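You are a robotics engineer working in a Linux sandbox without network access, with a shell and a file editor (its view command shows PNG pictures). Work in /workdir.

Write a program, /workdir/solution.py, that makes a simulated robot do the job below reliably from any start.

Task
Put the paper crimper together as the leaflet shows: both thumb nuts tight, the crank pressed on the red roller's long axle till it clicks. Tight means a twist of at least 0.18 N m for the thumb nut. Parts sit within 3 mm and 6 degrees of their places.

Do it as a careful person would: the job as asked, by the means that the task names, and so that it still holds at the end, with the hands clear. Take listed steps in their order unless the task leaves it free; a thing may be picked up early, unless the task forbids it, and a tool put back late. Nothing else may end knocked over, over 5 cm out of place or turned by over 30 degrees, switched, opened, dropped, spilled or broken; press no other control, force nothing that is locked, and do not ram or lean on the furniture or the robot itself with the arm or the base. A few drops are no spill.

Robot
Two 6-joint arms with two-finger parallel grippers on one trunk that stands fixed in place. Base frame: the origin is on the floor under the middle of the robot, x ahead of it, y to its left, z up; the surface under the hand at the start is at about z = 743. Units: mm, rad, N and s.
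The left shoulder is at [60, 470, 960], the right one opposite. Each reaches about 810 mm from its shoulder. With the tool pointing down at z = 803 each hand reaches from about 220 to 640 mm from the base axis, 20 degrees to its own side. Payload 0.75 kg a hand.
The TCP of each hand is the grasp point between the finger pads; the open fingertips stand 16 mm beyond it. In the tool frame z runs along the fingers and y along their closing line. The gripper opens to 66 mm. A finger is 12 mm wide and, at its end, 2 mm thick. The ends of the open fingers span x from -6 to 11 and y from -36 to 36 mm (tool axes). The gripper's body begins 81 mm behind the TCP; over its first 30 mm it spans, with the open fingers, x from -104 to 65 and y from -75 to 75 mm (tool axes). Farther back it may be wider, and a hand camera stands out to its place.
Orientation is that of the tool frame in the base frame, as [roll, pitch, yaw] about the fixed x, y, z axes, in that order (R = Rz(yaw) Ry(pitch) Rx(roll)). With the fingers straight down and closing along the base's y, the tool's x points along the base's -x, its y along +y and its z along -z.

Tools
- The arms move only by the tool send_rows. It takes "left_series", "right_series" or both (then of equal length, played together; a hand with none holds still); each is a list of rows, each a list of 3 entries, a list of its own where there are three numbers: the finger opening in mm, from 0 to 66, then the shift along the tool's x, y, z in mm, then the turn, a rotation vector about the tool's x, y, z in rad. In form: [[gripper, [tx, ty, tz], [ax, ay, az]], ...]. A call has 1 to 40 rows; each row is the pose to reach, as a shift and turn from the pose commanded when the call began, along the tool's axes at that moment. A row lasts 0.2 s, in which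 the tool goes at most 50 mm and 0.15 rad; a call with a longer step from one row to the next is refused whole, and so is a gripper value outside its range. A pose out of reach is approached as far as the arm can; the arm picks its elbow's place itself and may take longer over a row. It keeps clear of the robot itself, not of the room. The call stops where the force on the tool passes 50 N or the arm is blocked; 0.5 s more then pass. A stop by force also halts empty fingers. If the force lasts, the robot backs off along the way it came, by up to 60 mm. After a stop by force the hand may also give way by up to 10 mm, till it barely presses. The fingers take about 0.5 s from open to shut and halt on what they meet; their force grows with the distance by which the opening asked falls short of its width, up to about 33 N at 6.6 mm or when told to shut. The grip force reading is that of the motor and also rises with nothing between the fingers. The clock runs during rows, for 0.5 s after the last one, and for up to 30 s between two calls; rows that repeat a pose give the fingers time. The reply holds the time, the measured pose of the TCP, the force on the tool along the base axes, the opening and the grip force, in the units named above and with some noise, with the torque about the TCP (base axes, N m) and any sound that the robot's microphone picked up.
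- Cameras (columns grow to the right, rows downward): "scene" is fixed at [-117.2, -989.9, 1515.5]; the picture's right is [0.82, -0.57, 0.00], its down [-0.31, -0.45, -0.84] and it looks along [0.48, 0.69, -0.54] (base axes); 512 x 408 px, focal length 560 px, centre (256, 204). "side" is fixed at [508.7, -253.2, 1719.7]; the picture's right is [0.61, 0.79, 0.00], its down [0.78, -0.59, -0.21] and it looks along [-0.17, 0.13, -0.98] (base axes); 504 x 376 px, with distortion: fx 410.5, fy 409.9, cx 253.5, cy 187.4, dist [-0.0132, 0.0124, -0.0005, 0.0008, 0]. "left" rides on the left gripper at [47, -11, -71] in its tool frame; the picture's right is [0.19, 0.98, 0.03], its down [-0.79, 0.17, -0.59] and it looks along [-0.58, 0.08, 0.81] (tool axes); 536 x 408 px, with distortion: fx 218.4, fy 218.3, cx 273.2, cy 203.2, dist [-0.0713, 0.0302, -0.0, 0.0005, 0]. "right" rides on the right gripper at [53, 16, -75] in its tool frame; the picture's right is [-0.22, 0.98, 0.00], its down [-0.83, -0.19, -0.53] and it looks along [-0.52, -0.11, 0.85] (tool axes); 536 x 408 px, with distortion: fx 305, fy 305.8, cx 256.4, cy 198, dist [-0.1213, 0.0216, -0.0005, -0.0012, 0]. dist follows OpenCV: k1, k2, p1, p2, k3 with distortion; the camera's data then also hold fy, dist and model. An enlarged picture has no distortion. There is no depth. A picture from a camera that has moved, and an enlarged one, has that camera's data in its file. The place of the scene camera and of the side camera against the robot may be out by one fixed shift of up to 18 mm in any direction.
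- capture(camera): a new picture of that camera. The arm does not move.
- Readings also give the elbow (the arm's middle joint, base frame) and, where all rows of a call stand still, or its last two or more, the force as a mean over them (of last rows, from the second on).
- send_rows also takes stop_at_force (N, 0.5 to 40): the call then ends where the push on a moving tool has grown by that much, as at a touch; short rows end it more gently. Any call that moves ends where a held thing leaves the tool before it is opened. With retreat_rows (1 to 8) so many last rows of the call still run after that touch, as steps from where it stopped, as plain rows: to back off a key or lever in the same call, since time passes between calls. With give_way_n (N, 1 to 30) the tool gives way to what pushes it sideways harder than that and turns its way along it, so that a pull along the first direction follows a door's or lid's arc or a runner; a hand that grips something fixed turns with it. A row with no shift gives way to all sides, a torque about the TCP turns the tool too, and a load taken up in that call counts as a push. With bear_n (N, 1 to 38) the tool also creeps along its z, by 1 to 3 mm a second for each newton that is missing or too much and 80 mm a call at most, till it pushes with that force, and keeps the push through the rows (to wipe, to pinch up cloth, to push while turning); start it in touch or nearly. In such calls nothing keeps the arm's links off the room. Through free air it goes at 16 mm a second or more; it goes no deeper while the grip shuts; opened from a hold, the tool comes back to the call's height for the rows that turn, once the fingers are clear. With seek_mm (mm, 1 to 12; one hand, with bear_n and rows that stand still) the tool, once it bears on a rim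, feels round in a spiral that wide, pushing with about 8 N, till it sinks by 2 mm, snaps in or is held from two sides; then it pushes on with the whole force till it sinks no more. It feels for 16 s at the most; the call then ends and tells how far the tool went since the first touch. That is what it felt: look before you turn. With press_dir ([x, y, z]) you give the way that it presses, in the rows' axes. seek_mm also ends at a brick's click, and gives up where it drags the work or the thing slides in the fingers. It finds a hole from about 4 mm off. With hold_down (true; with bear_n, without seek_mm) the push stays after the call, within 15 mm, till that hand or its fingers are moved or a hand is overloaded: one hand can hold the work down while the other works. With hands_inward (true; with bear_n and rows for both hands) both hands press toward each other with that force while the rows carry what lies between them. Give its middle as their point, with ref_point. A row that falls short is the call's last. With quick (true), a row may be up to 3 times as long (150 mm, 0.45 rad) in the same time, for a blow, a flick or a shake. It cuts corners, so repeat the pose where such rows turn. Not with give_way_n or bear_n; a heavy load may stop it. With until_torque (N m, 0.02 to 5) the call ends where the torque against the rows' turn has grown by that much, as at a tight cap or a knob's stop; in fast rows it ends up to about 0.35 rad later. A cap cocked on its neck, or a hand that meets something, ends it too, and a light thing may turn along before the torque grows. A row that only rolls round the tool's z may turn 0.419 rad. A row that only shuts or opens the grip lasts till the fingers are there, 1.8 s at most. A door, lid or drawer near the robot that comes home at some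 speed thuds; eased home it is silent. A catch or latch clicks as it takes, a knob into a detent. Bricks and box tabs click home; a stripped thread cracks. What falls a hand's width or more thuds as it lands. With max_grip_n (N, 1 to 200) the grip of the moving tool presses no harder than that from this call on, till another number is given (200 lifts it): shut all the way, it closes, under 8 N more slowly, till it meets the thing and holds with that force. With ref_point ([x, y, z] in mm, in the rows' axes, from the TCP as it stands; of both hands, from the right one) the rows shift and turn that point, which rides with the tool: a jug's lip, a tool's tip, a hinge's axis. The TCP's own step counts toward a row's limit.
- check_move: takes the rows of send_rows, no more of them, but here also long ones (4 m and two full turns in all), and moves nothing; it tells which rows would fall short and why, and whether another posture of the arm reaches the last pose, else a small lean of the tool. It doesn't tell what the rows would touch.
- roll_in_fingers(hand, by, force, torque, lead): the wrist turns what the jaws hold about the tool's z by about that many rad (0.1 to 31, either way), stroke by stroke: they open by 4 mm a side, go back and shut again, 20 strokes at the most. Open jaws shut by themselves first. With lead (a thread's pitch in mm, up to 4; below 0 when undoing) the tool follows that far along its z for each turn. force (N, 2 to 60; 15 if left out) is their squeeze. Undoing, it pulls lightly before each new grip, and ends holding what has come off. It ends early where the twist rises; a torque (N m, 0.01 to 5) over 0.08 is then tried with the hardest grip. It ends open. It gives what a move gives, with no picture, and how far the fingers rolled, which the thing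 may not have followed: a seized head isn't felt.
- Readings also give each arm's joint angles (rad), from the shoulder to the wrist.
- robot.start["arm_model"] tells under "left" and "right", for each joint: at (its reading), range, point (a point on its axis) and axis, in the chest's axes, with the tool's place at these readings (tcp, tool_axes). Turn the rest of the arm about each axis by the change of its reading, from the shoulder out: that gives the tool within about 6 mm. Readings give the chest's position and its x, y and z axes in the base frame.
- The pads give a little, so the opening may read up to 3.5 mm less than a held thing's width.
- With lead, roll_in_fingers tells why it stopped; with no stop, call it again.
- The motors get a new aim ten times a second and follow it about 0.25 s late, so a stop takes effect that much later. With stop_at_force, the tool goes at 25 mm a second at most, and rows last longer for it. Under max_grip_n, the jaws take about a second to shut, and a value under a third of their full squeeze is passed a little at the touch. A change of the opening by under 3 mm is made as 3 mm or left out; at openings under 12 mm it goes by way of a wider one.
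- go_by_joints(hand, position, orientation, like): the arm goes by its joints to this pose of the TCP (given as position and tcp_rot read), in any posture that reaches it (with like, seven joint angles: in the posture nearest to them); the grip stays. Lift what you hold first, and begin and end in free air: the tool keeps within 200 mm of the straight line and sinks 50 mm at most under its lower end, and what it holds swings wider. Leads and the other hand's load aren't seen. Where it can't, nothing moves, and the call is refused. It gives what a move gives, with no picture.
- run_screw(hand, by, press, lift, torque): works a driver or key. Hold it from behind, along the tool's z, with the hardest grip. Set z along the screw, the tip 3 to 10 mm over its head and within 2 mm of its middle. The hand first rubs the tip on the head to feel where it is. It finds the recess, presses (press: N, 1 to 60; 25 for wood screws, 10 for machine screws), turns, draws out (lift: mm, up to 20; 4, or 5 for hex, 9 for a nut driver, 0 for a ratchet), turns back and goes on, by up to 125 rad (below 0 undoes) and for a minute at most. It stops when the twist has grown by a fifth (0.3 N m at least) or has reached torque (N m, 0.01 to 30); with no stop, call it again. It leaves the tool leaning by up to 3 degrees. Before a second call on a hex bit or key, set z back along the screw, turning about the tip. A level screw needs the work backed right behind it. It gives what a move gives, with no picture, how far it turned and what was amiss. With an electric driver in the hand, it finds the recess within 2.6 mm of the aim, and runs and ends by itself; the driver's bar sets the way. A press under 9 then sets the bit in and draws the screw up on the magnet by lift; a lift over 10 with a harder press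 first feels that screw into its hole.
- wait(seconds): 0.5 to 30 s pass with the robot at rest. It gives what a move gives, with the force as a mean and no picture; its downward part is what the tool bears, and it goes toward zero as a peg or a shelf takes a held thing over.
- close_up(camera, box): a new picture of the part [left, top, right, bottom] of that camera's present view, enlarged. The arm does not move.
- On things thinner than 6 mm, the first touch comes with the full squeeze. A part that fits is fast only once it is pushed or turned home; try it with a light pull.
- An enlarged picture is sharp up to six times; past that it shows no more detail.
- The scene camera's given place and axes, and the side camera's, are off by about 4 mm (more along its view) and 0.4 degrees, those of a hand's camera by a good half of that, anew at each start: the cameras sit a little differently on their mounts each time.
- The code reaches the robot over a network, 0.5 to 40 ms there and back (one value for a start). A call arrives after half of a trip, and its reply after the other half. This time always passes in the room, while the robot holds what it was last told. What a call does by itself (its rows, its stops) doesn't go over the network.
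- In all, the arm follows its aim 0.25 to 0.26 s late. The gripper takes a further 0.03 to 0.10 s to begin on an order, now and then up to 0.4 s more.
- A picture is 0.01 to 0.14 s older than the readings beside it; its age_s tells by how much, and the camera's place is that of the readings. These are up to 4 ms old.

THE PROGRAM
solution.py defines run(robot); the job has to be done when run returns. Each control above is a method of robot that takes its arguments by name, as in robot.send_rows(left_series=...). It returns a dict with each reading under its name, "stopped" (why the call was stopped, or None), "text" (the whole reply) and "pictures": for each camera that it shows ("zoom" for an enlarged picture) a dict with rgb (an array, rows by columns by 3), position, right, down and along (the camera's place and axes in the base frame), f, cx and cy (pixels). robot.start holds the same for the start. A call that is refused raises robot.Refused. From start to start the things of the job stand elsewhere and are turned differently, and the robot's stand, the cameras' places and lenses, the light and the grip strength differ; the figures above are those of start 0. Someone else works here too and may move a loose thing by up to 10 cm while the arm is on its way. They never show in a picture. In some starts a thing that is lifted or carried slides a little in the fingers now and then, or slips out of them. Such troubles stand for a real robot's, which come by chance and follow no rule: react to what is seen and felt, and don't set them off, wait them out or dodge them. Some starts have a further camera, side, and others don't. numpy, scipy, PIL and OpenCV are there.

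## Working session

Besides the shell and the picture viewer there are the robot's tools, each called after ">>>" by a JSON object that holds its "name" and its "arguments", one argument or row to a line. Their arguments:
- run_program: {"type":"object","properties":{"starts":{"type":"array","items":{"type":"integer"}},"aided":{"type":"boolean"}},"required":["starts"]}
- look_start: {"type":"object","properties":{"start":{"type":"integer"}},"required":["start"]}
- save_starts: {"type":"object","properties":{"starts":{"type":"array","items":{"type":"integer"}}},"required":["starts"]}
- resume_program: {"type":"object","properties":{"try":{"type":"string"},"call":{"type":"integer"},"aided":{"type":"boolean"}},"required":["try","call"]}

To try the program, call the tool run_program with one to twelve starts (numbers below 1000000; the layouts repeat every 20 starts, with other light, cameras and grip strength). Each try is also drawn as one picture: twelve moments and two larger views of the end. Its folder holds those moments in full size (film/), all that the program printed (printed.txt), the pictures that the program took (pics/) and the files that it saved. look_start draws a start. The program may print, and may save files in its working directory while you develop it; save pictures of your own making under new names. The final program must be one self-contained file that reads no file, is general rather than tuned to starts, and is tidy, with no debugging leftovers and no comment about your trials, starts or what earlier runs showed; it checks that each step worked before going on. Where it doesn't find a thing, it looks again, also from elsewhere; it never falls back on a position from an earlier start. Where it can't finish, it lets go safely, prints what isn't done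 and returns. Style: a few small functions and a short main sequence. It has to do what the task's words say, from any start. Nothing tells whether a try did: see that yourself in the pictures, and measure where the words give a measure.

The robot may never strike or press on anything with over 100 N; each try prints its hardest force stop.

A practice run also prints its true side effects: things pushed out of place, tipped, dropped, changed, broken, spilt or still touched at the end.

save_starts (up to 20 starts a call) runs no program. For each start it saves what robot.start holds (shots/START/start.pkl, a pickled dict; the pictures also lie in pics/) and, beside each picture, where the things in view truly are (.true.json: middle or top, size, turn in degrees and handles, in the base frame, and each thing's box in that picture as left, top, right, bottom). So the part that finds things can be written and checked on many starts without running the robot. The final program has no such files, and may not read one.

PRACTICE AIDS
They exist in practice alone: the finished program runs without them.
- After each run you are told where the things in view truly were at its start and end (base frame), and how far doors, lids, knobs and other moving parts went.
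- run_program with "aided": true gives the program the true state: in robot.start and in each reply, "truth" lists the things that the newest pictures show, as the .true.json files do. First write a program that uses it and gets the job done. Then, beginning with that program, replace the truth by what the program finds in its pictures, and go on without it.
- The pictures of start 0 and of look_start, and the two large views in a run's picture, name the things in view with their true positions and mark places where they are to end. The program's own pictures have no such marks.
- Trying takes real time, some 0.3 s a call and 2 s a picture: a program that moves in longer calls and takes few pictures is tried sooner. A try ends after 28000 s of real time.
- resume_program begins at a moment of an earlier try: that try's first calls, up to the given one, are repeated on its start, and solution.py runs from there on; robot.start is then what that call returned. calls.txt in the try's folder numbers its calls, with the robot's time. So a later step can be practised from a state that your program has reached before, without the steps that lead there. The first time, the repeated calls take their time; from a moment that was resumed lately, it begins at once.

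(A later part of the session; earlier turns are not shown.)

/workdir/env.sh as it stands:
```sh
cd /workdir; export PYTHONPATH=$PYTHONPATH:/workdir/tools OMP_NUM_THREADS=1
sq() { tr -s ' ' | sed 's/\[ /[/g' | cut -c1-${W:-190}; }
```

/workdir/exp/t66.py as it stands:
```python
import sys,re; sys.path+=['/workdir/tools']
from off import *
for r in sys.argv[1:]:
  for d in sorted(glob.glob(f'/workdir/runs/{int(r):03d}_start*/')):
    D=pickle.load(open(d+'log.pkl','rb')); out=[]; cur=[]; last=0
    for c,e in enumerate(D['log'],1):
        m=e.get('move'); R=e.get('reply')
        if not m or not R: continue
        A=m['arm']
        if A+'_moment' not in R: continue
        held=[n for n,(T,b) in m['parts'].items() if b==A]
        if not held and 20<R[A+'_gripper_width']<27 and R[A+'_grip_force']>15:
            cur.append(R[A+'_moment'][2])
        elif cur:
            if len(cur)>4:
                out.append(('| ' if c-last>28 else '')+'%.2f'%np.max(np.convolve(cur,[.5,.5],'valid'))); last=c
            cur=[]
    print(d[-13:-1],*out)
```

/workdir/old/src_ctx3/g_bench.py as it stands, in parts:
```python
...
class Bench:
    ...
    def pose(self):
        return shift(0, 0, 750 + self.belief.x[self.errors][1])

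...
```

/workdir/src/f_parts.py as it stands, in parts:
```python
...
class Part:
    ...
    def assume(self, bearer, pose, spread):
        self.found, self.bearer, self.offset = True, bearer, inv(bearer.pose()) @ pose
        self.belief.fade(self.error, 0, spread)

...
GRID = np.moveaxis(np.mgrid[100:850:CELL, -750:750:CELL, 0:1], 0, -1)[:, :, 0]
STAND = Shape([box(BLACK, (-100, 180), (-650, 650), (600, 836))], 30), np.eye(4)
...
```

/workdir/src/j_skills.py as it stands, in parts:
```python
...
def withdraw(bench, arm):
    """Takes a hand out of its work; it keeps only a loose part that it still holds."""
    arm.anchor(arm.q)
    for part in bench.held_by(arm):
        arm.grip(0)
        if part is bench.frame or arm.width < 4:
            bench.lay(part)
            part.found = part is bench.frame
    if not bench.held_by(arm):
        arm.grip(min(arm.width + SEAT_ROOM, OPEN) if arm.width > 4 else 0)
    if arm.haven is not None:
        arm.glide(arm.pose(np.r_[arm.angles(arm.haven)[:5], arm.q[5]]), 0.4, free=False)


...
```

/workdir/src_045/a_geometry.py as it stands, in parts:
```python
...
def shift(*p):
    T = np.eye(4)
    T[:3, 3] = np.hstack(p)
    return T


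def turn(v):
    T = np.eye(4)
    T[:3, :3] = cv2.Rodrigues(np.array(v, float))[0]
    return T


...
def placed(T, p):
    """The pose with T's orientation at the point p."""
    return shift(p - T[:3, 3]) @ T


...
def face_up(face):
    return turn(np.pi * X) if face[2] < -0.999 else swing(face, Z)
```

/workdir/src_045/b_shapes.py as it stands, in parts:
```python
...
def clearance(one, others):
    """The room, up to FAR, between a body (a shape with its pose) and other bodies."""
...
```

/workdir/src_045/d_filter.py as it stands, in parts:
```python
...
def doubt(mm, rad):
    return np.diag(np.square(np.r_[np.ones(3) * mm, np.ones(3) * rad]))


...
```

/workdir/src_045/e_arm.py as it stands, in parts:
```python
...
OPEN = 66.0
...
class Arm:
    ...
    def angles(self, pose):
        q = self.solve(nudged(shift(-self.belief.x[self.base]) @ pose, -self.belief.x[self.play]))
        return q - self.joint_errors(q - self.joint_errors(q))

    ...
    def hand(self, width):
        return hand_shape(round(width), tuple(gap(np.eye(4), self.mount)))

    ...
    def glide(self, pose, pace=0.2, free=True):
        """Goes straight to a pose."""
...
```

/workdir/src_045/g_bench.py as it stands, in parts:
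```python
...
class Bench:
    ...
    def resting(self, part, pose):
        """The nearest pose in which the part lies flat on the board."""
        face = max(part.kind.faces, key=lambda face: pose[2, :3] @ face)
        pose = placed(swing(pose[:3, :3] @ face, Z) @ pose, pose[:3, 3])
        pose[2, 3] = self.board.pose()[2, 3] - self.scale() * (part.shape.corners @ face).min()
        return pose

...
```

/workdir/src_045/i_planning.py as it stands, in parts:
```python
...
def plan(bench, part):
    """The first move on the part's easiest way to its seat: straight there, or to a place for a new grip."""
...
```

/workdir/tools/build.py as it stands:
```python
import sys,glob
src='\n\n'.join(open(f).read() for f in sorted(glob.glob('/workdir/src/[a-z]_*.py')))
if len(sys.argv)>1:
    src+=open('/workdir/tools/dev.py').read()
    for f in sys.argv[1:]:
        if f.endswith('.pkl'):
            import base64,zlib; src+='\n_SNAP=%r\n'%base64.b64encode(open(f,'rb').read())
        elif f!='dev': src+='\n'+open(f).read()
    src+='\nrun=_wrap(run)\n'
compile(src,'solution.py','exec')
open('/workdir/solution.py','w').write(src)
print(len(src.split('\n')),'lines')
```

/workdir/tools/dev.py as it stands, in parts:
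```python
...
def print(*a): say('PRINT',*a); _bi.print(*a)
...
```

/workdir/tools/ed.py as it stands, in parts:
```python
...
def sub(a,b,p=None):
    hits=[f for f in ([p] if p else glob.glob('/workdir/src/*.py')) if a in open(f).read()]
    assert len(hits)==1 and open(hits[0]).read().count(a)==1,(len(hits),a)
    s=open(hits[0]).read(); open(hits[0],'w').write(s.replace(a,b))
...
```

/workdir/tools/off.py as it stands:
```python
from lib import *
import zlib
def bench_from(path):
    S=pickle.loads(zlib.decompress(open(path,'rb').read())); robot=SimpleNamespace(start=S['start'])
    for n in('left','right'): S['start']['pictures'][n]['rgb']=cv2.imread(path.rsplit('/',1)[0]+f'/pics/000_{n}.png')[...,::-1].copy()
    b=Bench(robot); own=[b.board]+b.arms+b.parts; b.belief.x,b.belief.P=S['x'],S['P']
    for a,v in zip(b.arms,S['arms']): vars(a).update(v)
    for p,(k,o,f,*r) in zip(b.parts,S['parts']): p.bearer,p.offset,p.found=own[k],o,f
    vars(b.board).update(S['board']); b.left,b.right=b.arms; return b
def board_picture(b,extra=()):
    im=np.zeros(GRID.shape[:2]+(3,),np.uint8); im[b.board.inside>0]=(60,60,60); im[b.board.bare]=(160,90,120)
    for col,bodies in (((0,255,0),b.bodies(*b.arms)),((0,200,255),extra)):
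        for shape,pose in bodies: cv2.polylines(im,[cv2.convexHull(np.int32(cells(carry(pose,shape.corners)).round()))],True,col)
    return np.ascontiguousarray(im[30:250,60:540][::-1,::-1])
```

```bash
. /workdir/env.sh; cd /workdir; python - <<'E'
import sys; sys.path+=['/workdir/tools']
from ed import *
sub("arm.glide(arm.pose(np.r_[arm.angles(arm.haven)[:5], arm.q[5]]), 0.4, free=False)","arm.glide(placed(arm.pose(), arm.haven[:3, 3]), 0.4, free=False)")
E
python tools/build.py dev; ls runs/043_start1016/*.pkl; cat src/g_bench.py; cat tools/lib.py | head -20
```

```text
1963 lines
runs/043_start1016/log.pkl
runs/043_start1016/snap_at_bridge.pkl
runs/043_start1016/snap_at_crank.pkl
runs/043_start1016/snap_at_firstblock.pkl
runs/043_start1016/snap_at_firstnut.pkl
runs/043_start1016/snap_at_redroller.pkl
runs/043_start1016/snap_at_secondblock.pkl
runs/043_start1016/snap_at_secondnut.pkl
runs/043_start1016/snap_at_yellowroller.pkl
# ------------------------------------------------------------------------------------------------------- bench


class Bench:
    """All that is known about the work place."""

    def __init__(self, robot):
        self.robot, self.belief, self.sounds = robot, Belief(), []
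        self.arms = [Arm(self, name) for name in ("left", "right")]
        self.size, self.board = self.belief.add((0.025,)), Board(self.belief)
        kinds = {"frame": FRAME, "red roller": RED_ROLLER, "yellow roller": YELLOW_ROLLER, "bridge": BRIDGE,
                 "crank": CRANK, "first block": BLOCK, "second block": BLOCK, "first nut": NUT, "second nut": NUT}
        self.parts = [Part(self.belief, self.board, *item) for item in kinds.items()]
        self.frame, self.red, self.yellow, self.bridge, self.crank = self.parts[:5]
        self.blocks, self.nuts = self.parts[5:7], self.parts[7:]

    def read(self, reply):
        for arm in self.arms:
            arm.read(reply)
        self.sounds += re.findall("snap|pop", str(reply.get("heard")))
        return reply

    def clicked(self):
        return self.sounds[-1:] == ["snap"]

    def other(self, arm):
        return self.arms[arm is self.arms[0]]

    def twins(self, part):
        return [other for other in self.parts if other.kind is part.kind and other is not part]

    def held_by(self, arm):
        return [part for part in self.parts if part.bearer is arm]

    def arm_for(self, point):
        """The nearest arm with an empty hand."""
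        return min(self.arms, key=lambda arm: (len(self.held_by(arm)), norm(point - arm.shoulder)))

    def scale(self):
        return 0.96 + self.belief.x[self.size][0]

    def sized(self, pose):
        return pose @ np.diag([self.scale()] * 3 + [1])

    def heart(self, part):
        return carry(self.sized(part.pose()), np.array(part.kind.heart))

    def seen_from(self, arm, pose):
        """A pose in the camera's axes, measured in the kit's own millimetres."""
        T = inv(arm.camera()) @ pose
        return placed(T, T[:3, 3] / self.scale())

    def bodies(self, *but):
        parts = [(part.shape, self.sized(part.pose())) for part in self.parts if part.found and part not in but]
        return parts + [body for arm in self.arms if arm not in but for body in arm.bodies(arm.pose(), arm.width)]

    def cover(self, arm, *but):
        """A test of which points, as seen_from gives them, lie behind something."""
        camera, bodies = self.sized(arm.camera()), self.bodies(*but)
        return lambda points: behind(bodies, camera[:3, 3], carry(camera, points))

    def free_room(self, part, overhang=0):
        """How far each cell of the grid is from the board's edge and from anything on it but this part."""
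        def footprint(other):
            return cv2.convexHull(np.int32(cells(carry(self.sized(other.pose()), other.shape.corners)).round()))
        free = np.uint8(self.board.bare | (self.board.inside < 12))
        if part.bearer is self.board:
            cv2.polylines(cv2.fillConvexPoly(free, footprint(part), 1), [footprint(part)], True, 1, 7)
        for other in self.parts:
            if other.found and other.bearer is self.board and other is not part:
                cv2.fillConvexPoly(free, footprint(other), 0)
        return CELL * ndimage.distance_transform_edt(free & (self.board.inside > -overhang))

    def take_in(self, relative, found, expected, spread, trust=1.0):
        """Learns from a fit of the pose relative() that began with this expectation."""
        values, axes = np.linalg.eigh(found.information)
        weights = axes.T[values > 1e-4] * np.sqrt(values[values > 1e-4, None])
        pull = np.linalg.pinv(weights.T) @ np.linalg.solve(spread, gap(expected, found.pose))
        self.belief.learn(lambda: trust ** 0.5 * (weights @ gap(found.pose, relative()) - pull))

    def calibrate(self, arm):
        """Learns from the fingertips how the camera sits on its hand; tells whether they showed well enough."""
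        def relative():
            return inv(arm.eye())
        tips = Shape(finger_solids(arm.width, (FINGERTIP, (-24, (-16.2, 15.9), (4.0, 19.8)))), 1.0)
        expected, spread = relative(), self.belief.spread(relative)
        view = arm.zoom(carry(expected, box(BLACK, (-15, 20), (-45, 45), (-12, 22))[1]))
        found = fit(view, tips, expected, expected, spread, lambda points: carry(arm.eye(), points)[:, 2] < -18, 10)
        if found.met > 0.6:
            found.information = inv(inv(found.information) + doubt(0.2, 0.006))
            self.take_in(relative, found, expected, spread)
        return found.met > 0.6

    def track(self, arm, part):
        """Measures a part near where it is believed to be. Tells whether it is there, or None if that doesn't show."""
        def relative():
            return self.seen_from(arm, part.pose())
        expected, tight, hidden = relative(), self.belief.spread(relative), self.cover(arm, part)
        slack = level_doubt(part.pose(), 4, 1, 0.1, 0.01) if part.bearer is self.board else doubt(3, 0.08)
        blur, px = np.sqrt(np.trace(tight[:3, :3]) / 3), 1 / norm(expected[:3, 3])
        corners = carry(expected, part.shape.corners)
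        view = arm.zoom(np.vstack([corners + (2 * blur + 10) * side for side in (X, -X, Y, -Y)]))
        px *= view.f
        shifted = slide(view, part.shape, part.kind.paint, [expected], hidden, (2.5 * blur + 8) * px)
        starts = [(expected, 0.6 * blur + 0.4), (expected, 0.6 * blur + 1.6)] + [(T, 1.5) for T in shifted]
        fits = [fit(view, part.shape, T, expected, tight + slack, hidden, width * px) for T, width in starts]
        found = fits[np.argmax([found.met - 0.04 * k for k, found in enumerate(fits)])]
        if found.met < 0.48 or found.shown < 0.08:
            return False if fits[0].shown > 0.15 and fits[0].met < 0.34 else None
        if part.kind.spin is not None:
            found.information[3 + part.kind.spin] = found.information[:, 3 + part.kind.spin] = 0
        trust = part.kind.trust * min(1, 0.04 + 4 * np.mean(found.edge.paints != STEEL))  # Steel mirrors the board.
        off, information = gap(expected, found.pose), trust * found.information
        if off @ np.linalg.solve(np.eye(6) + information @ tight, information @ off) > 25:
            part.loosen(slack + np.outer(off, off))
        self.take_in(relative, found, expected, tight + slack, trust)
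        return True

    def rate(self, arm, part, poses, left_out=lambda points: False):
        """How well the picture shows the part at each of these poses; some of its points may be left out."""
        seen, hidden = [self.seen_from(arm, T) for T in poses], self.cover(arm, part)
        view = arm.zoom(np.vstack([carry(T, 1.1 * part.shape.corners) for T in seen]))
        return [fit(view, part.shape, T, T, doubt(1.5, 0.02), lambda p: hidden(p) | left_out(carry(inv(T), p)),
                    1.5 * view.f / T[2, 3]).met for T in seen]

    def orient(self, arm, part):
        """Finds out which way round a nearly symmetric part lies; tells whether that showed."""
        def symmetric(points):
            return part.shape.distances(points * (-1, -1, 1)).min(1) < 1
        poses = turned(part.pose(), Z, 2)
        kept, reverse = self.rate(arm, part, poses, symmetric)
        if reverse > max(kept + 0.3, 0.58):
            part.assume(part.bearer, poses[1], level_doubt(poses[1], 3, 0.5, 0.03, 0.003))
            return True
        return kept > max(reverse + 0.3, 0.58 if part is self.frame else 0.4)

    def examine(self, arm, part, point):
        """The best fit of a part that lies in any way with its heart near the point."""
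        kind, camera, hidden = part.kind, arm.camera(), self.cover(arm, part)
        middle = self.seen_from(arm, shift(point))[:3, 3]
        span = norm(part.shape.corners - kind.heart, axis=1).max()
        view = arm.zoom(middle + (1.2 * span + 15) * np.array([X, -X, Y, -Y]))
        px, starts = view.f / middle[2], [self.seen_from(arm, part.pose())] if part.found else []
        for face, reach in itertools.product(kind.faces[:4], (max(0.5 * span, 10), 2.5)[:1 + part.found]):
            lying = [shift(point) @ turn(yaw * Z) @ face_up(face) for yaw in kind.yaws]
            poses = [self.seen_from(arm, T) @ shift(-np.array(kind.heart)) for T in lying]
            poses = poses[:1] if kind.spin is not None and face[kind.spin] else poses
            starts += slide(view, part.shape, kind.paint, poses, hidden, px * reach)[:len(poses) // 4 + 1]
        tilt = 0.25 if self.aloft(part, point) else 0.03
        fits = [fit(view, part.shape, T, T, level_doubt(camera @ T, 15, 10, 0.3, tilt), hidden, 0.05 * span * px + 1)
                for T in starts]
        fits = [found for found in fits if found.met and has_paint(view, found.edge, kind.paint)]
        return max(fits, key=lambda found: found.met + 0.02 * ((camera @ found.pose)[2, 2] > 0.7),
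                   default=SimpleNamespace(met=0))

    def aloft(self, part, points):
        """At which of these points the part would lie on the frame."""
        within = abs(carry(inv(self.sized(self.frame.pose())), points)) < FRAME.shape.corners.max(0) + 3
        return within[..., :2].all(-1) & (self.frame.found and part is not self.frame)

    def adopt(self, arm, part, found):
        """Takes a part to lie as that fit shows. The bridge may lie on rests; what is beside the board lies lower."""
        pose = arm.camera() @ placed(found.pose, found.pose[:3, 3] * self.scale())
        if self.aloft(part, pose[:3, 3]):
            height, tilt = 20, 0.2
        else:
            flat = part is self.frame or part is not self.bridge and lookup(self.board.inside, pose[:3, 3]) > 15
            pose, (height, tilt) = self.resting(part, pose), (0.3, 0.003) if flat else (6, 0.04)
        part.assume(self.board, pose, level_doubt(pose, 50, height, 0.5, tilt))
        self.take_in(lambda: self.seen_from(arm, part.pose()), found, found.pose, np.eye(6), 0.2 * part.kind.trust)
        for twin in self.twins(part):
            twin.found &= twin.bearer is not self.board or norm(self.heart(twin) - self.heart(part)) > 28

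    def resting(self, part, pose):
        """The nearest pose in which the part lies flat on the board."""
        face = max(part.kind.faces, key=lambda face: pose[2, :3] @ face)
        pose = placed(swing(pose[:3, :3] @ face, Z) @ pose, pose[:3, 3])
        pose[2, 3] = self.board.pose()[2, 3] - self.scale() * (part.shape.corners @ face).min()
        return pose

    def lay(self, part):
        """Takes a part to have been let go on the board."""
        pose = self.resting(part, part.pose())
        part.assume(self.board, pose, level_doubt(pose, 3, 0.3, 0.06, 0.003))
import glob
_src=''.join(open(f).read()+'\n\n' for f in sorted(glob.glob('/workdir/src/[a-y]_*.py')))
open('/tmp/_lib_src.py','w').write(_src)
exec(compile(_src,'/tmp/_lib_src.py','exec'))
import pickle,sys,time
from sheet import sheet
np.set_printoptions(precision=2,suppress=True,linewidth=200,legacy='1.25')
def campose(p):
    T=np.eye(4); T[:3,:3]=np.array([p['right'],p['down'],p['along']]).T; return placed(turn(turn_vector(T)),np.array(p['position']))
def draw(view,items,z=1,crop=None):
    im=cv2.resize((view.rgb-15).astype(np.uint8)[...,::-1],None,fx=z,fy=z,interpolation=cv2.INTER_CUBIC).copy()
    for k,(M,T) in enumerate(items):
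        for u in view.pixels(carry(T,M.outline(inv(T)[:3,3])[0])):
            if np.abs(u).max()<3000: cv2.circle(im,tuple((((u+.5)*z-.5)*16).astype(int)),int(9*z),[(0,0,255),(0,255,0),(255,255,0)][k%3],-1,cv2.LINE_AA,4)
    if crop:
        M,T=items[0]; u=view.pixels(carry(T,M.corners))*z; c=(u.min(0)+u.max(0))/2; h=int(min(np.ptp(u,axis=0).max()*1.15,900*z))
        im=cv2.resize(cv2.getRectSubPix(im,(h,h),tuple(c)),(crop,crop),interpolation=cv2.INTER_AREA)
    return im
def shots(word,pat='runs/005_*'):
    for d in sorted(glob.glob(pat)):
```

```bash
. /workdir/env.sh; cd /workdir; cat > exp/t72.py <<'E'
import sys; sys.path+=['/workdir/tools']
from off import *
b=bench_from('/workdir/runs/043_start1016/snap_at_firstblock.pkl')
print('board z',b.board.pose()[2,3], 'min x of board', GRID[b.board.inside>0][:,0].min())
p=b.blocks[0]
for x,y in ((218,-240),(205,-240),(230,-400)):
  for face in (Z,X,Y):
    for yaw in np.linspace(0,np.pi,5)[:-1]:
        p.assume(b.board,b.resting(p,shift(x,y,0)@turn(yaw*Z)@face_up(face)),doubt(1,0.01))
        t=time.time()
        try:
            m=plan(b,p); T=p.pose()@m.grasp; print(x,y,face,round(yaw,2),m.arm.name,m.rough,m.seat is not None,T[:3,1],T[:3,2],round(clearance((m.arm.hand(OPEN),T),[STAND]),1),round(time.time()-t,1))
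        except Mishap as e: print(x,y,face,round(yaw,2),e,round(time.time()-t,1))
E
python exp/t72.py
```

```text
board z 743.9540918275584 min x of board 100.0
218 -240 [0. 0. 1.] 0.0 right True False [ 0. -1.  0.] [ 0.  0. -1.] 3.9 3.2
218 -240 [0. 0. 1.] 0.79 right False True [0.71 0.71 0.  ] [-0.45  0.45 -0.77] 8.0 1.6
218 -240 [0. 0. 1.] 1.57 right False True [ 0. -1.  0.] [ 0. -0. -1.] 9.5 1.3
218 -240 [0. 0. 1.] 2.36 right True False [0.71 0.71 0.  ] [-0.45  0.45 -0.77] 11.9 3.4
218 -240 [1. 0. 0.] 0.0 right True False [ 0. -1.  0.] [ 0.  0. -1.] 6.7 3.8
218 -240 [1. 0. 0.] 0.79 no hand can take the part to its seat 1.6
218 -240 [1. 0. 0.] 1.57 no hand can take the part to its seat 1.5
218 -240 [1. 0. 0.] 2.36 right True False [-0.71 -0.71  0.  ] [-0.54  0.54 -0.64] 10.7 2.5
218 -240 [0. 1. 0.] 0.0 no hand can take the part to its seat 1.6
218 -240 [0. 1. 0.] 0.79 right False True [0.71 0.71 0.  ] [-0.45  0.45 -0.77] 13.2 1.3
218 -240 [0. 1. 0.] 1.57 no hand can take the part to its seat 1.7
218 -240 [0. 1. 0.] 2.36 no hand can take the part to its seat 1.6
205 -240 [0. 0. 1.] 0.0 right True False [ 0. -1.  0.] [ 0.  0. -1.] 2.1 2.8
205 -240 [0. 0. 1.] 0.79 no hand can take the part to its seat 2.5
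205 -240 [0. 0. 1.] 1.57 no hand can take the part to its seat 2.6
205 -240 [0. 0. 1.] 2.36 no hand can take the part to its seat 2.9
205 -240 [1. 0. 0.] 0.0 no hand can take the part to its seat 1.6
205 -240 [1. 0. 0.] 0.79 no hand can take the part to its seat 1.6
205 -240 [1. 0. 0.] 1.57 no hand can take the part to its seat 1.6
205 -240 [1. 0. 0.] 2.36 no hand can take the part to its seat 1.6
205 -240 [0. 1. 0.] 0.0 no hand can take the part to its seat 1.5
205 -240 [0. 1. 0.] 0.79 right False True [0.71 0.71 0.  ] [-0.45  0.45 -0.77] 0.2 1.3
205 -240 [0. 1. 0.] 1.57 right False False [ 0. -1. -0.] [ 0.  0. -1.] 3.2 3.3
205 -240 [0. 1. 0.] 2.36 no hand can take the part to its seat 1.6
230 -400 [0. 0. 1.] 0.0 right True False [0. 1. 0.] [-0.34  0.   -0.94] 13.0 2.3
230 -400 [0. 0. 1.] 0.79 right False True [0.71 0.71 0.  ] [-0.24  0.24 -0.94] 6.3 1.5
230 -400 [0. 0. 1.] 1.57 right False True [0. 1. 0.] [-0.17  0.   -0.98] 8.5 1.4
230 -400 [0. 0. 1.] 2.36 right False True [-0.71  0.71  0.  ] [-0.24 -0.24 -0.94] 6.3 1.3
230 -400 [1. 0. 0.] 0.0 right True False [0. 1. 0.] [-0.34  0.   -0.94] 15.8 3.8
230 -400 [1. 0. 0.] 0.79 right False False [0.71 0.71 0.  ] [-0.54  0.54 -0.64] 20.0 1.8
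230 -400 [1. 0. 0.] 1.57 right False False [0. 1. 0.] [-0.64  0.   -0.77] 20.0 3.1
230 -400 [1. 0. 0.] 2.36 right False False [-0.71  0.71  0.  ] [-0.54 -0.54 -0.64] 20.0 1.7
230 -400 [0. 1. 0.] 0.0 right False False [-0.  1. -0.] [-0.34 -0.   -0.94] 15.4 2.6
230 -400 [0. 1. 0.] 0.79 right False True [0.71 0.71 0.  ] [-0.45  0.45 -0.77] 20.0 1.1
230 -400 [0. 1. 0.] 1.57 right False True [0. 1. 0.] [-0.64  0.   -0.77] 20.0 1.0
230 -400 [0. 1. 0.] 2.36 right False True [-0.71  0.71  0.  ] [-0.45 -0.45 -0.77] 20.0 1.1
```

>>> {"name": "run_program", "arguments": {
  "starts": [1035,1036,1020,1021,1022,1023,1024,1025,1026,1027,1028,1029]
}}

```text
start 1035: the program ran to its end; ended at 1300 s after 833 calls; force stops 0; side effects: none; picture: runs/046_start1035/film.png
truly, at the start (base frame, mm): crimper frame middle [507.0, -47.0, 808.0], turned -76.0 degrees; red fluted roller middle [304.0, 144.0, 756.0], turned 10.0 degrees; yellow fluted roller middle [393.0, 159.0, 756.0], turned 2.0 degrees; bearing block middle [381.0, 27.0, 754.0], turned 84.0 degrees; bearing block middle [420.0, -93.0, 754.0], turned 159.0 degrees; top bridge middle [531.0, -281.0, 753.0], turned -84.0 degrees; thumb nut middle [445.0, -223.0, 748.0], turned -97.0 degrees; thumb nut middle [392.0, -201.0, 748.0], turned -146.0 degrees; hand crank middle [477.0, 155.0, 750.0], turned -140.0 degrees; purple project board middle [407.0, -79.0, 741.0], turned -87.0 degrees
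truly, at the end (base frame, mm): crimper frame middle [396.0, -73.0, 808.0], turned 119.0 degrees; red fluted roller middle [392.0, -65.0, 795.0], turned 29.0 degrees; yellow fluted roller middle [396.0, -73.0, 825.0], turned 29.0 degrees; bearing block middle [365.0, -16.0, 841.0], turned 119.0 degrees; bearing block middle [428.0, -130.0, 841.0], turned 119.0 degrees; top bridge middle [396.0, -72.0, 858.0], turned -61.0 degrees; thumb nut middle [438.0, -125.0, 869.0], turned -14.0 degrees; thumb nut middle [354.0, -21.0, 869.0], turned -46.0 degrees; hand crank middle [333.0, 7.0, 798.0], turned -151.0 degrees

start 1036: the program ran to its end; ended at 2000 s after 1273 calls; force stops 0; side effects: none; picture: runs/046_start1036/film.png
truly, at the start (base frame, mm): crimper frame middle [317.0, -143.0, 805.0], turned -155.0 degrees; red fluted roller middle [287.0, 31.0, 757.0], turned -10.0 degrees; yellow fluted roller middle [370.0, 19.0, 757.0], turned -66.0 degrees; bearing block middle [426.0, -485.0, 743.0], turned 66.0 degrees; bearing block middle [248.0, -292.0, 754.0], turned -1.0 degrees; top bridge middle [343.0, -410.0, 754.0], turned -89.0 degrees; thumb nut middle [429.0, -277.0, 749.0], turned 175.0 degrees; thumb nut middle [417.0, -392.0, 749.0], turned -142.0 degrees; hand crank middle [448.0, -18.0, 751.0], turned 10.0 degrees; purple project board middle [315.0, -196.0, 742.0], turned -105.0 degrees; crimper leaflet middle [624.0, -206.0, 867.0], turned -106.0 degrees
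truly, at the end (base frame, mm): crimper frame middle [394.0, -173.0, 805.0], turned 120.0 degrees; red fluted roller middle [389.0, -165.0, 793.0], turned -150.0 degrees; yellow fluted roller middle [393.0, -173.0, 820.0], turned -150.0 degrees; bearing block middle [363.0, -120.0, 835.0], turned -60.0 degrees; bearing block middle [424.0, -226.0, 835.0], turned -60.0 degrees; top bridge middle [393.0, -173.0, 852.0], turned 120.0 degrees; thumb nut middle [434.0, -220.0, 862.0], turned 75.0 degrees; thumb nut middle [353.0, -126.0, 862.0], turned 94.0 degrees; hand crank middle [346.0, -91.0, 777.0], turned 30.0 degrees; purple project board middle [315.0, -196.0, 742.0], turned -105.0 degrees
Trouble: the right arm stopped: stopped in row 4 (right hand): the held thing left the tool; the commanded pose is now the measured one
Trouble: the fingers don't get round the red roller
Trouble: the first block isn't where it was
Trouble: no hand can take the part to its seat
Trouble: the fingers don't get round the first block
Trouble: the fingers don't get round the first block
Trouble: no hand can take the part to its seat

start 1020: the program ran to its end; ended at 1246 s after 789 calls; force stops 0; side effects: none; picture: runs/046_start1020/film.png
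truly, at the start (base frame, mm): crimper frame middle [386.0, -377.0, 817.0], turned 109.0 degrees; red fluted roller middle [386.0, 82.0, 767.0], turned 1.0 degrees; yellow fluted roller middle [473.0, 81.0, 766.0], turned 46.0 degrees; bearing block middle [556.0, -370.0, 764.0], turned -26.0 degrees; bearing block middle [438.0, -292.0, 764.0], turned -23.0 degrees; top bridge middle [503.0, -364.0, 764.0], turned 80.0 degrees; thumb nut middle [517.0, -86.0, 759.0], turned -68.0 degrees; thumb nut middle [536.0, -208.0, 759.0], turned 166.0 degrees; hand crank middle [559.0, 76.0, 761.0], turned 37.0 degrees; purple project board middle [446.0, -148.0, 751.0], turned -97.0 degrees
truly, at the end (base frame, mm): crimper frame middle [379.0, -121.0, 817.0], turned 117.0 degrees; red fluted roller middle [375.0, -113.0, 804.0], turned 27.0 degrees; yellow fluted roller middle [379.0, -121.0, 833.0], turned -153.0 degrees; bearing block middle [350.0, -64.0, 848.0], turned -63.0 degrees; bearing block middle [407.0, -178.0, 848.0], turned -63.0 degrees; top bridge middle [379.0, -120.0, 865.0], turned 117.0 degrees; thumb nut middle [418.0, -172.0, 876.0], turned -51.0 degrees; thumb nut middle [340.0, -69.0, 876.0], turned -99.0 degrees; hand crank middle [337.0, -32.0, 788.0], turned 27.0 degrees

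start 1021: the program ran to its end; ended at 1373 s after 904 calls; force stops 0; side effects: none; picture: runs/046_start1021/film.png
truly, at the start (base frame, mm): crimper frame middle [373.0, 34.0, 803.0], turned -165.0 degrees; red fluted roller middle [344.0, 256.0, 754.0], turned -108.0 degrees; yellow fluted roller middle [425.0, 278.0, 754.0], turned 8.0 degrees; bearing block middle [578.0, 14.0, 751.0], turned -130.0 degrees; bearing block middle [356.0, 147.0, 751.0], turned -97.0 degrees; top bridge middle [600.0, -127.0, 751.0], turned 128.0 degrees; thumb nut middle [490.0, -141.0, 746.0], turned -146.0 degrees; thumb nut middle [632.0, -76.0, 746.0], turned 44.0 degrees; hand crank middle [525.0, 273.0, 748.0], turned -54.0 degrees; blue cloth middle [657.0, -811.0, 732.0], its own corners [[428.0, -644.0, 732.0], [490.0, -1039.0, 732.0], [885.0, -977.0, 732.0], [823.0, -582.0, 732.0]], 100% lying open; purple project board middle [460.0, 57.0, 739.0], turned -81.0 degrees
truly, at the end (base frame, mm): crimper frame middle [373.0, -23.0, 803.0], turned 119.0 degrees; red fluted roller middle [370.0, -15.0, 790.0], turned 29.0 degrees; yellow fluted roller middle [374.0, -23.0, 818.0], turned -151.0 degrees; bearing block middle [344.0, 31.0, 833.0], turned -61.0 degrees; bearing block middle [403.0, -77.0, 833.0], turned 119.0 degrees; top bridge middle [374.0, -22.0, 849.0], turned -61.0 degrees; thumb nut middle [413.0, -71.0, 860.0], turned 161.0 degrees; thumb nut middle [334.0, 26.0, 860.0], turned 160.0 degrees; hand crank middle [330.0, 61.0, 774.0], turned 29.0 degrees
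Trouble: the first nut isn't where it was
Trouble: the left arm stopped: stopped in row 1 (left hand): the held thing left the tool; the commanded pose is now the measured one
Trouble: the left arm stopped: stopped in row 1 (left hand): the held thing left the tool; the commanded pose is now the measured one

start 1022: the program ran to its end; ended at 1273 s after 829 calls; force stops 0; side effects: none; picture: runs/046_start1022/film.png
truly, at the start (base frame, mm): crimper frame middle [368.0, -196.0, 812.0], turned 56.0 degrees; red fluted roller middle [379.0, 205.0, 761.0], turned -3.0 degrees; yellow fluted roller middle [467.0, 199.0, 761.0], turned 33.0 degrees; bearing block middle [541.0, -27.0, 758.0], turned -132.0 degrees; bearing block middle [237.0, -268.0, 758.0], turned 114.0 degrees; top bridge middle [471.0, -264.0, 758.0], turned 91.0 degrees; thumb nut middle [300.0, 47.0, 753.0], turned -45.0 degrees; thumb nut middle [260.0, -153.0, 753.0], turned -111.0 degrees; hand crank middle [537.0, 182.0, 755.0], turned 141.0 degrees; purple project board middle [427.0, -32.0, 745.0], turned -100.0 degrees
truly, at the end (base frame, mm): crimper frame middle [317.0, -89.0, 812.0], turned 105.0 degrees; red fluted roller middle [314.0, -80.0, 799.0], turned 15.0 degrees; yellow fluted roller middle [316.0, -89.0, 828.0], turned -165.0 degrees; bearing block middle [300.0, -27.0, 844.0], turned -75.0 degrees; bearing block middle [333.0, -152.0, 844.0], turned 105.0 degrees; top bridge middle [317.0, -89.0, 861.0], turned 105.0 degrees; thumb nut middle [289.0, -30.0, 871.0], turned -147.0 degrees; thumb nut middle [345.0, -149.0, 871.0], turned 5.0 degrees; hand crank middle [292.0, 7.0, 782.0], turned 15.0 degrees
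Trouble: the crank isn't where it was

start 1023: the program ran to its end; ended at 1508 s after 992 calls; force stops 0; side effects: none; picture: runs/046_start1023/film.png
truly, at the start (base frame, mm): crimper frame middle [362.0, 81.0, 804.0], turned 104.0 degrees; red fluted roller middle [303.0, 250.0, 755.0], turned 21.0 degrees; yellow fluted roller middle [383.0, 280.0, 755.0], turned 14.0 degrees; bearing block middle [516.0, -163.0, 752.0], turned 123.0 degrees; bearing block middle [454.0, -239.0, 752.0], turned -59.0 degrees; top bridge middle [593.0, -142.0, 752.0], turned 91.0 degrees; thumb nut middle [369.0, -182.0, 747.0], turned 125.0 degrees; thumb nut middle [490.0, -243.0, 747.0], turned 105.0 degrees; hand crank middle [487.0, 311.0, 749.0], turned -148.0 degrees; purple project board middle [440.0, 62.0, 740.0], turned -75.0 degrees; crimper leaflet middle [763.0, 90.0, 865.0], turned -77.0 degrees
truly, at the end (base frame, mm): crimper frame middle [360.0, -32.0, 804.0], turned 120.0 degrees; red fluted roller middle [356.0, -24.0, 791.0], turned 31.0 degrees; yellow fluted roller middle [360.0, -32.0, 819.0], turned 30.0 degrees; bearing block middle [391.0, -85.0, 835.0], turned 120.0 degrees; bearing block middle [329.0, 22.0, 835.0], turned -60.0 degrees; top bridge middle [360.0, -31.0, 851.0], turned 120.0 degrees; thumb nut middle [401.0, -80.0, 862.0], turned -134.0 degrees; thumb nut middle [319.0, 16.0, 862.0], turned -134.0 degrees; hand crank middle [298.0, 43.0, 796.0], turned -149.0 degrees
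Trouble: the second block doesn't go in
Trouble: the first nut isn't where it was
Trouble: the crank isn't where it was
Trouble: the crank isn't where it was

start 1024: the program ran to its end; ended at 1238 s after 796 calls; force stops 0; side effects: none; picture: runs/046_start1024/film.png
truly, at the start (base frame, mm): crimper frame middle [424.0, 5.0, 805.0], turned -133.0 degrees; red fluted roller middle [356.0, 230.0, 755.0], turned 7.0 degrees; yellow fluted roller middle [442.0, 241.0, 755.0], turned 0.0 degrees; bearing block middle [461.0, -88.0, 753.0], turned 12.0 degrees; bearing block middle [561.0, -2.0, 753.0], turned 61.0 degrees; top bridge middle [544.0, -208.0, 752.0], turned -89.0 degrees; thumb nut middle [445.0, -293.0, 747.0], turned -79.0 degrees; thumb nut middle [406.0, -294.0, 747.0], turned -144.0 degrees; hand crank middle [555.0, 225.0, 749.0], turned 24.0 degrees; purple project board middle [445.0, 11.0, 740.0], turned -89.0 degrees
truly, at the end (base frame, mm): crimper frame middle [351.0, -19.0, 805.0], turned 101.0 degrees; red fluted roller middle [349.0, -11.0, 792.0], turned 11.0 degrees; yellow fluted roller middle [351.0, -20.0, 821.0], turned 11.0 degrees; bearing block middle [364.0, -81.0, 836.0], turned -79.0 degrees; bearing block middle [339.0, 43.0, 836.0], turned 101.0 degrees; top bridge middle [351.0, -19.0, 853.0], turned -79.0 degrees; thumb nut middle [375.0, -79.0, 864.0], turned 13.0 degrees; thumb nut middle [327.0, 41.0, 864.0], turned -49.0 degrees; hand crank middle [332.0, 76.0, 776.0], turned 11.0 degrees

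start 1025: the program ran to its end; ended at 1238 s after 787 calls; force stops 0; side effects: none; picture: runs/046_start1025/film.png
truly, at the start (base frame, mm): crimper frame middle [449.0, -101.0, 811.0], turned 59.0 degrees; red fluted roller middle [456.0, 128.0, 761.0], turned -9.0 degrees; yellow fluted roller middle [541.0, 116.0, 761.0], turned 48.0 degrees; bearing block middle [336.0, 28.0, 748.0], turned -158.0 degrees; bearing block middle [453.0, -399.0, 759.0], turned -36.0 degrees; top bridge middle [526.0, -337.0, 759.0], turned -104.0 degrees; thumb nut middle [326.0, -360.0, 754.0], turned -70.0 degrees; thumb nut middle [465.0, -337.0, 754.0], turned 172.0 degrees; hand crank middle [626.0, 106.0, 756.0], turned 92.0 degrees; purple project board middle [487.0, -104.0, 747.0], turned -104.0 degrees; crimper leaflet middle [757.0, -224.0, 871.0], turned -102.0 degrees
truly, at the end (base frame, mm): crimper frame middle [408.0, -86.0, 811.0], turned 112.0 degrees; red fluted roller middle [405.0, -78.0, 798.0], turned 22.0 degrees; yellow fluted roller middle [408.0, -87.0, 826.0], turned 22.0 degrees; bearing block middle [385.0, -28.0, 841.0], turned -68.0 degrees; bearing block middle [432.0, -144.0, 841.0], turned -68.0 degrees; top bridge middle [408.0, -86.0, 858.0], turned -67.0 degrees; thumb nut middle [374.0, -33.0, 868.0], turned -40.0 degrees; thumb nut middle [442.0, -140.0, 868.0], turned 133.0 degrees; hand crank middle [358.0, -4.0, 802.0], turned -158.0 degrees
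Trouble: the frame isn't where it was

start 1026: the program ran to its end; ended at 1327 s after 842 calls; force stops 0; side effects: none; picture: runs/046_start1026/film.png
truly, at the start (base frame, mm): crimper frame middle [433.0, -115.0, 823.0], turned 126.0 degrees; red fluted roller middle [355.0, 117.0, 773.0], turned -3.0 degrees; yellow fluted roller middle [442.0, 113.0, 773.0], turned -10.0 degrees; bearing block middle [271.0, -367.0, 770.0], turned 85.0 degrees; bearing block middle [381.0, -338.0, 770.0], turned 148.0 degrees; top bridge middle [484.0, -325.0, 770.0], turned 96.0 degrees; thumb nut middle [240.0, -267.0, 765.0], turned -179.0 degrees; thumb nut middle [232.0, -343.0, 765.0], turned 53.0 degrees; hand crank middle [518.0, 84.0, 767.0], turned 90.0 degrees; purple project board middle [406.0, -114.0, 758.0], turned -99.0 degrees
truly, at the end (base frame, mm): crimper frame middle [320.0, -88.0, 823.0], turned 105.0 degrees; red fluted roller middle [318.0, -79.0, 810.0], turned 15.0 degrees; yellow fluted roller middle [320.0, -88.0, 839.0], turned 15.0 degrees; bearing block middle [304.0, -27.0, 854.0], turned 105.0 degrees; bearing block middle [336.0, -149.0, 854.0], turned 105.0 degrees; top bridge middle [320.0, -88.0, 871.0], turned 105.0 degrees; thumb nut middle [347.0, -146.0, 881.0], turned 159.0 degrees; thumb nut middle [293.0, -29.0, 881.0], turned 62.0 degrees; hand crank middle [280.0, 3.0, 814.0], turned -165.0 degrees
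Trouble: the fingers don't get round the second nut

start 1027: the program ran to its end; ended at 1061 s after 706 calls; force stops 0; side effects: none; picture: runs/046_start1027/film.png
truly, at the start (base frame, mm): crimper frame middle [525.0, 29.0, 820.0], turned 91.0 degrees; red fluted roller middle [338.0, 153.0, 770.0], turned 20.0 degrees; yellow fluted roller middle [418.0, 184.0, 770.0], turned 14.0 degrees; bearing block middle [449.0, -179.0, 768.0], turned -170.0 degrees; bearing block middle [522.0, -150.0, 768.0], turned -101.0 degrees; top bridge middle [595.0, -228.0, 767.0], turned 109.0 degrees; thumb nut middle [589.0, -108.0, 763.0], turned -47.0 degrees; thumb nut middle [366.0, -192.0, 763.0], turned -155.0 degrees; hand crank middle [523.0, 211.0, 765.0], turned -128.0 degrees; purple project board middle [475.0, -35.0, 756.0], turned -75.0 degrees
truly, at the end (base frame, mm): crimper frame middle [381.0, -27.0, 820.0], turned 114.0 degrees; red fluted roller middle [377.0, -19.0, 807.0], turned 24.0 degrees; yellow fluted roller middle [380.0, -28.0, 835.0], turned 24.0 degrees; bearing block middle [356.0, 30.0, 850.0], turned 114.0 degrees; bearing block middle [406.0, -84.0, 850.0], turned -66.0 degrees; top bridge middle [380.0, -27.0, 867.0], turned 114.0 degrees; thumb nut middle [345.0, 25.0, 877.0], turned -69.0 degrees; thumb nut middle [416.0, -80.0, 877.0], turned -109.0 degrees; hand crank middle [328.0, 54.0, 811.0], turned -156.0 degrees

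start 1028: the program ran to its end; ended at 1175 s after 747 calls; force stops 0; side effects: none; picture: runs/046_start1028/film.png
truly, at the start (base frame, mm): crimper frame middle [414.0, -206.0, 815.0], turned 65.0 degrees; red fluted roller middle [367.0, 272.0, 763.0], turned 8.0 degrees; yellow fluted roller middle [456.0, 278.0, 763.0], turned 0.0 degrees; bearing block middle [589.0, -196.0, 761.0], turned -179.0 degrees; bearing block middle [506.0, -51.0, 761.0], turned 132.0 degrees; top bridge middle [533.0, -165.0, 760.0], turned 84.0 degrees; thumb nut middle [379.0, 16.0, 756.0], turned 57.0 degrees; thumb nut middle [302.0, -151.0, 756.0], turned -99.0 degrees; hand crank middle [537.0, 262.0, 757.0], turned 109.0 degrees; purple project board middle [448.0, 43.0, 748.0], turned -92.0 degrees; crimper leaflet middle [774.0, 11.0, 872.0], turned -81.0 degrees
truly, at the end (base frame, mm): crimper frame middle [349.0, -82.0, 815.0], turned 120.0 degrees; red fluted roller middle [344.0, -74.0, 802.0], turned 30.0 degrees; yellow fluted roller middle [348.0, -82.0, 831.0], turned -150.0 degrees; bearing block middle [316.0, -26.0, 847.0], turned 120.0 degrees; bearing block middle [381.0, -138.0, 847.0], turned 120.0 degrees; top bridge middle [349.0, -82.0, 864.0], turned 120.0 degrees; thumb nut middle [306.0, -32.0, 875.0], turned -129.0 degrees; thumb nut middle [391.0, -133.0, 875.0], turned -10.0 degrees; hand crank middle [299.0, 5.0, 785.0], turned 29.0 degrees

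start 1029: the program ran to its end; ended at 1200 s after 784 calls; force stops 0; side effects: none; picture: runs/046_start1029/film.png
truly, at the start (base frame, mm): crimper frame middle [453.0, -51.0, 815.0], turned -12.0 degrees; red fluted roller middle [377.0, 222.0, 765.0], turned 19.0 degrees; yellow fluted roller middle [292.0, 202.0, 765.0], turned 22.0 degrees; bearing block middle [349.0, -300.0, 762.0], turned 73.0 degrees; bearing block middle [477.0, -177.0, 762.0], turned -39.0 degrees; top bridge middle [528.0, -214.0, 762.0], turned -83.0 degrees; thumb nut middle [294.0, -115.0, 757.0], turned 127.0 degrees; thumb nut middle [346.0, -213.0, 757.0], turned -124.0 degrees; hand crank middle [470.0, 252.0, 759.0], turned 70.0 degrees; purple project board middle [405.0, -7.0, 750.0], turned -83.0 degrees; crimper leaflet middle [682.0, 58.0, 874.0], turned -81.0 degrees; blue cloth middle [567.0, -889.0, 742.0], its own corners [[345.0, -714.0, 742.0], [393.0, -1111.0, 742.0], [790.0, -1063.0, 742.0], [742.0, -666.0, 742.0]], 100% lying open
truly, at the end (base frame, mm): crimper frame middle [372.0, -33.0, 815.0], turned 114.0 degrees; red fluted roller middle [369.0, -25.0, 802.0], turned 24.0 degrees; yellow fluted roller middle [372.0, -34.0, 831.0], turned 24.0 degrees; bearing block middle [398.0, -91.0, 846.0], turned 114.0 degrees; bearing block middle [347.0, 25.0, 846.0], turned -66.0 degrees; top bridge middle [372.0, -34.0, 863.0], turned -67.0 degrees; thumb nut middle [336.0, 20.0, 874.0], turned 109.0 degrees; thumb nut middle [408.0, -87.0, 874.0], turned -83.0 degrees; hand crank middle [319.0, 50.0, 806.0], turned -156.0 degrees
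Trouble: the crank isn't where it was
```

```bash
. /workdir/env.sh; cd /workdir; cat tools/ev; W=170 tools/ev 046 1036 | cut -c1-190 | head -70
```

```text
#!/bin/bash
# main events of a run
W=${W:-175} /workdir/tools/lg "$@" | grep -E "PLAN|SLID|SITS.*False|PRINT|MISSED False|Error|TEXT" | grep -v "torque grew" | sed 's/up \[-\?0. -\?0. 1.\] //; s/-0\. /0 /g; s/\. / /g; s/\.\]/]/g; s/ w [0-9.]* / /; s/the \(left\|right\) tool went since the first touch//; s/stopped in row//'
[116] PLAN red roller right [292.1 43.3 759.4] lean [0 -0] [0 23.2] seat [321 -140]
[147] TEXT  4 (right hand): the held thing left the tool*
[149] PRINT Trouble: the right arm stopped:  4 (right hand): the held thing left the tool; the commanded pose is now the measured one
[163] SLIDE [320 -136] -155 to [375 -150] -120 4
[188] SLID [375 -151] -120
[210] PLAN red roller right [377.2 -150.1 793.3] up [0 -0.2 1] lean [18.1 -10.7] [0 23.2] seat [377 -151]
[222] PRINT Trouble: the fingers don't get round the red roller
[235] PLAN red roller right [377.2 -150.6 793.5] up [0 -0.2 1] lean [35.3 -20.8] [0 23.2] seat [377 -150]
[283] SLIDE [378 -150] -121 to [275 -125] -105 8
[307] SLID [272 -123] -106
[316] PLAN yellow roller right [372.1 22.8 758.3] lean [-8.8 -4.4] [9.9 -0] seat [273 -123]
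[369] MISSED False first block by left ['0.15/1.00', '0.15/1.00', '0.14/1.00']
[372] MISSED False first block by left ['0.11/1.00', '0.11/1.00', '0.11/1.00']
[375] MISSED False first block by left ['0.05/1.00', '0.06/1.00', '0.10/1.00']
[378] MISSED False first block by left ['0.09/1.00', '0.09/1.00', '0.11/0.98']
[416] PLAN first block right [252.9 -290 754.4] lean [0 0] [0 0] seat [256 -181]
[418] MISSED False first block by right ['0.11/1.00', '0.15/1.00', '0.15/1.00']
[418] PRINT Trouble: the first block isn't where it was
[428] SLIDE [273 -123] -106 to [275 -100] -105 2
[446] SLID [276 -100] -105
[453] MISSED False first block by right ['0.07/1.00', '0.10/1.00', '0.10/1.00']
[456] MISSED False first block by right ['0.08/1.00', '0.08/1.00', '0.09/1.00']
[459] MISSED False first block by right ['0.10/1.00', '0.12/1.00', '0.09/1.00']
[462] MISSED False first block by right ['0.07/1.00', '0.07/1.00', '0.07/1.00']
[563] PRINT Trouble: no hand can take the part to its seat
[578] PLAN first block right [232.3 -218.5 751.4] up [0 1 -0] lean [42.6 -9.2] [37.8 21.8] place [312 -300]
[590] PRINT Trouble: the fingers don't get round the first block
[605] PLAN first block right [232.8 -218.9 751.3] up [0 1 0] lean [42.7 -9.3] [37.8 21.8] place [312 -300]
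[617] PRINT Trouble: the fingers don't get round the first block
[656] PRINT Trouble: no hand can take the part to its seat
[666] SLIDE [276 -100] -105 to [325 -100] -105 4
[686] SLID [328 -103] -105
[696] PLAN first block right [232.6 -218.3 751.5] up [0 1 -0] lean [-0.1 -0] [0 -0] place [312 -300]
[720] PLAN first block right [315.9 -298.1 751.2] up [0 1 0] lean [31.5 18.7] [0 -43.7] seat [343 -45]
[768] PLAN second block right [431.2 -482.3 741.7] up [0 1 -0] lean [0.1 -0.7] [0 -0] place [312 -300]
[791] PLAN second block right [311.3 -300.9 751] up [0 1 0] lean [31.6 18.5] [0 -43.7] seat [311 -162]
[836] PLAN bridge right [347.4 -407.3 753.5] lean [-0.6 0.2] [0 -0] seat [327 -102]
[882] PLAN first nut right [421.6 -389.1 747.9] lean [0.1 0.2] [0 -0] seat [321 -165]
[999] PLAN second nut right [432.8 -273.8 748.9] lean [0 0] [0 -0] seat [333 -44]
[1156] PLAN crank left [431.7 -4 750.6] lean [-1.9 9.7] [0 9.9] place [312 138]
[1176] SLIDE [327 -102] -106 to [388 -162] 120 9
[1203] SLID [389 -163] 119
[1215] PLAN crank left [313.3 136.2 751.5] lean [0.3 -28.5] [28.5 -12.8] seat [347 -91]
[1252] TEXT : [7.7, -11.3, 0.8]|heard: snap| 2 (left hand): it sank and bears again, or is held from two sides*
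[1268] MISSED False crank by right ['0.26/1.00', '0.24/1.00', '0.16/1.00']
```

```bash
. /workdir/env.sh; cd /workdir; python exp/t66.py 046; for s in 1021 1026 1023; do tools/ev 046 $s | cut -c1-170 | grep -B2 -A1 -i "trouble\|thud"; echo; done
```

```text
46_start1020 | 0.33 0.32 | 0.32 0.39 0.43 0.34
46_start1021 | 0.34 0.37 | 0.24 | 0.24 | 0.34 0.33 0.32 0.34
46_start1022 | 0.33 0.35 | 0.32 0.34 0.43 0.33
46_start1023 | 0.34 0.39 | 0.33 0.35 0.38 0.41
46_start1024 | 0.32 0.39 | 0.33 0.36 0.43 0.31
46_start1025 | 0.34 0.36 | 0.33 0.36 0.50 0.49
46_start1026 | 0.31 0.34 | 0.33 0.34 0.38 0.38
46_start1027 | 0.32 0.34 | 0.33 0.34 0.34 0.34
46_start1028 | 0.33 0.39 | 0.32 0.46 0.33 0.34
46_start1029 | 0.33 0.35 | 0.33 0.34 0.32 0.38
46_start1035 | 0.35 0.37 | 0.36 0.40 0.50 0.54
46_start1036 | 0.33 0.36 | 0.34 0.38 0.35 0.39
[419] PLAN first nut right [494.8 -143.3 746.8] lean [0 -0] [0 0] seat [435 -71]
[423] MISSED False first nut by right ['0.07/1.00', '0.08/1.00', '0.08/1.00']
[423] PRINT Trouble: the first nut isn't where it was
[435] MISSED False first nut by right ['0.07/1.00', '0.07/1.00', '0.08/1.00']
--
[586] PLAN second nut right [636.6 -79.3 747.2] lean [-31.1 -18.7] [-36.6 0] seat [359 18]
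[693] TEXT  1 (left hand): the held thing left the tool*
[695] PRINT Trouble: the left arm stopped:  1 (left hand): the held thing left the tool; the commanded pose is now the measured one
[741] TEXT  1 (left hand): the held thing left the tool*
[743] PRINT Trouble: the left arm stopped:  1 (left hand): the held thing left the tool; the commanded pose is now the measured one
[849] PLAN crank left [531.8 293 748.4] lean [-23 -16.8] [28.5 -12.8] seat [339 48]

[416] PLAN first nut right [244.9 -266 761.5] lean [0 0] [0 0] seat [356 -134]
[557] PLAN second nut right [237.4 -341.2 762.2] up [0 0 -1] lean [43.7 0.5] [-18.3 31.7] place [325 -325]
[569] PRINT Trouble: the fingers don't get round the second nut
[585] PLAN second nut right [237.5 -342 762] lean [8.1 5.7] [8.6 4.9] seat [306 -22]

[248] MISSED False first block by left ['0.25/0.19', '0.26/0.19', '0.26/0.19']
[264] PLAN second block right [460.5 -237.7 753.2] lean [-8.4 -5.2] [0 9.9] seat [331 30]
[343] PRINT Trouble: the second block doesn't go in
[372] PLAN second block right [476.2 -175.7 752.4] lean [-8.7 -4.8] [0 9.9] seat [332 32]
--
[469] PLAN first nut right [375.5 -181.7 747.8] lean [0 0] [0 0] seat [403 -71]
[473] MISSED False first nut by right ['0.08/1.00', '0.07/1.00', '0.08/1.00']
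[473] PRINT Trouble: the first nut isn't where it was
[485] MISSED False first nut by right ['0.06/1.00', '0.11/1.00', '0.11/1.00']
--
[839] TEXT : [0.9, -5.4, -2.2]
[842] MISSED False crank by left ['0.17/0.86', '0.21/0.82', '0.18/0.80']
[842] PRINT Trouble: the crank isn't where it was
[871] PLAN crank left [490.6 199.6 749.5] lean [-15.1 24.2] [28.5 -12.8] seat [323 41]
[904] TEXT : [1.2, -6.1, -2.5]| 2 (left hand): it sank and bears again, or is held from two sides*
[908] MISSED False crank by left ['0.21/0.82', '0.22/0.82', '0.24/0.77']
[908] PRINT Trouble: the crank isn't where it was
[925] MISSED False crank by left ['0.19/0.89', '0.25/0.86', '0.17/0.79']
```

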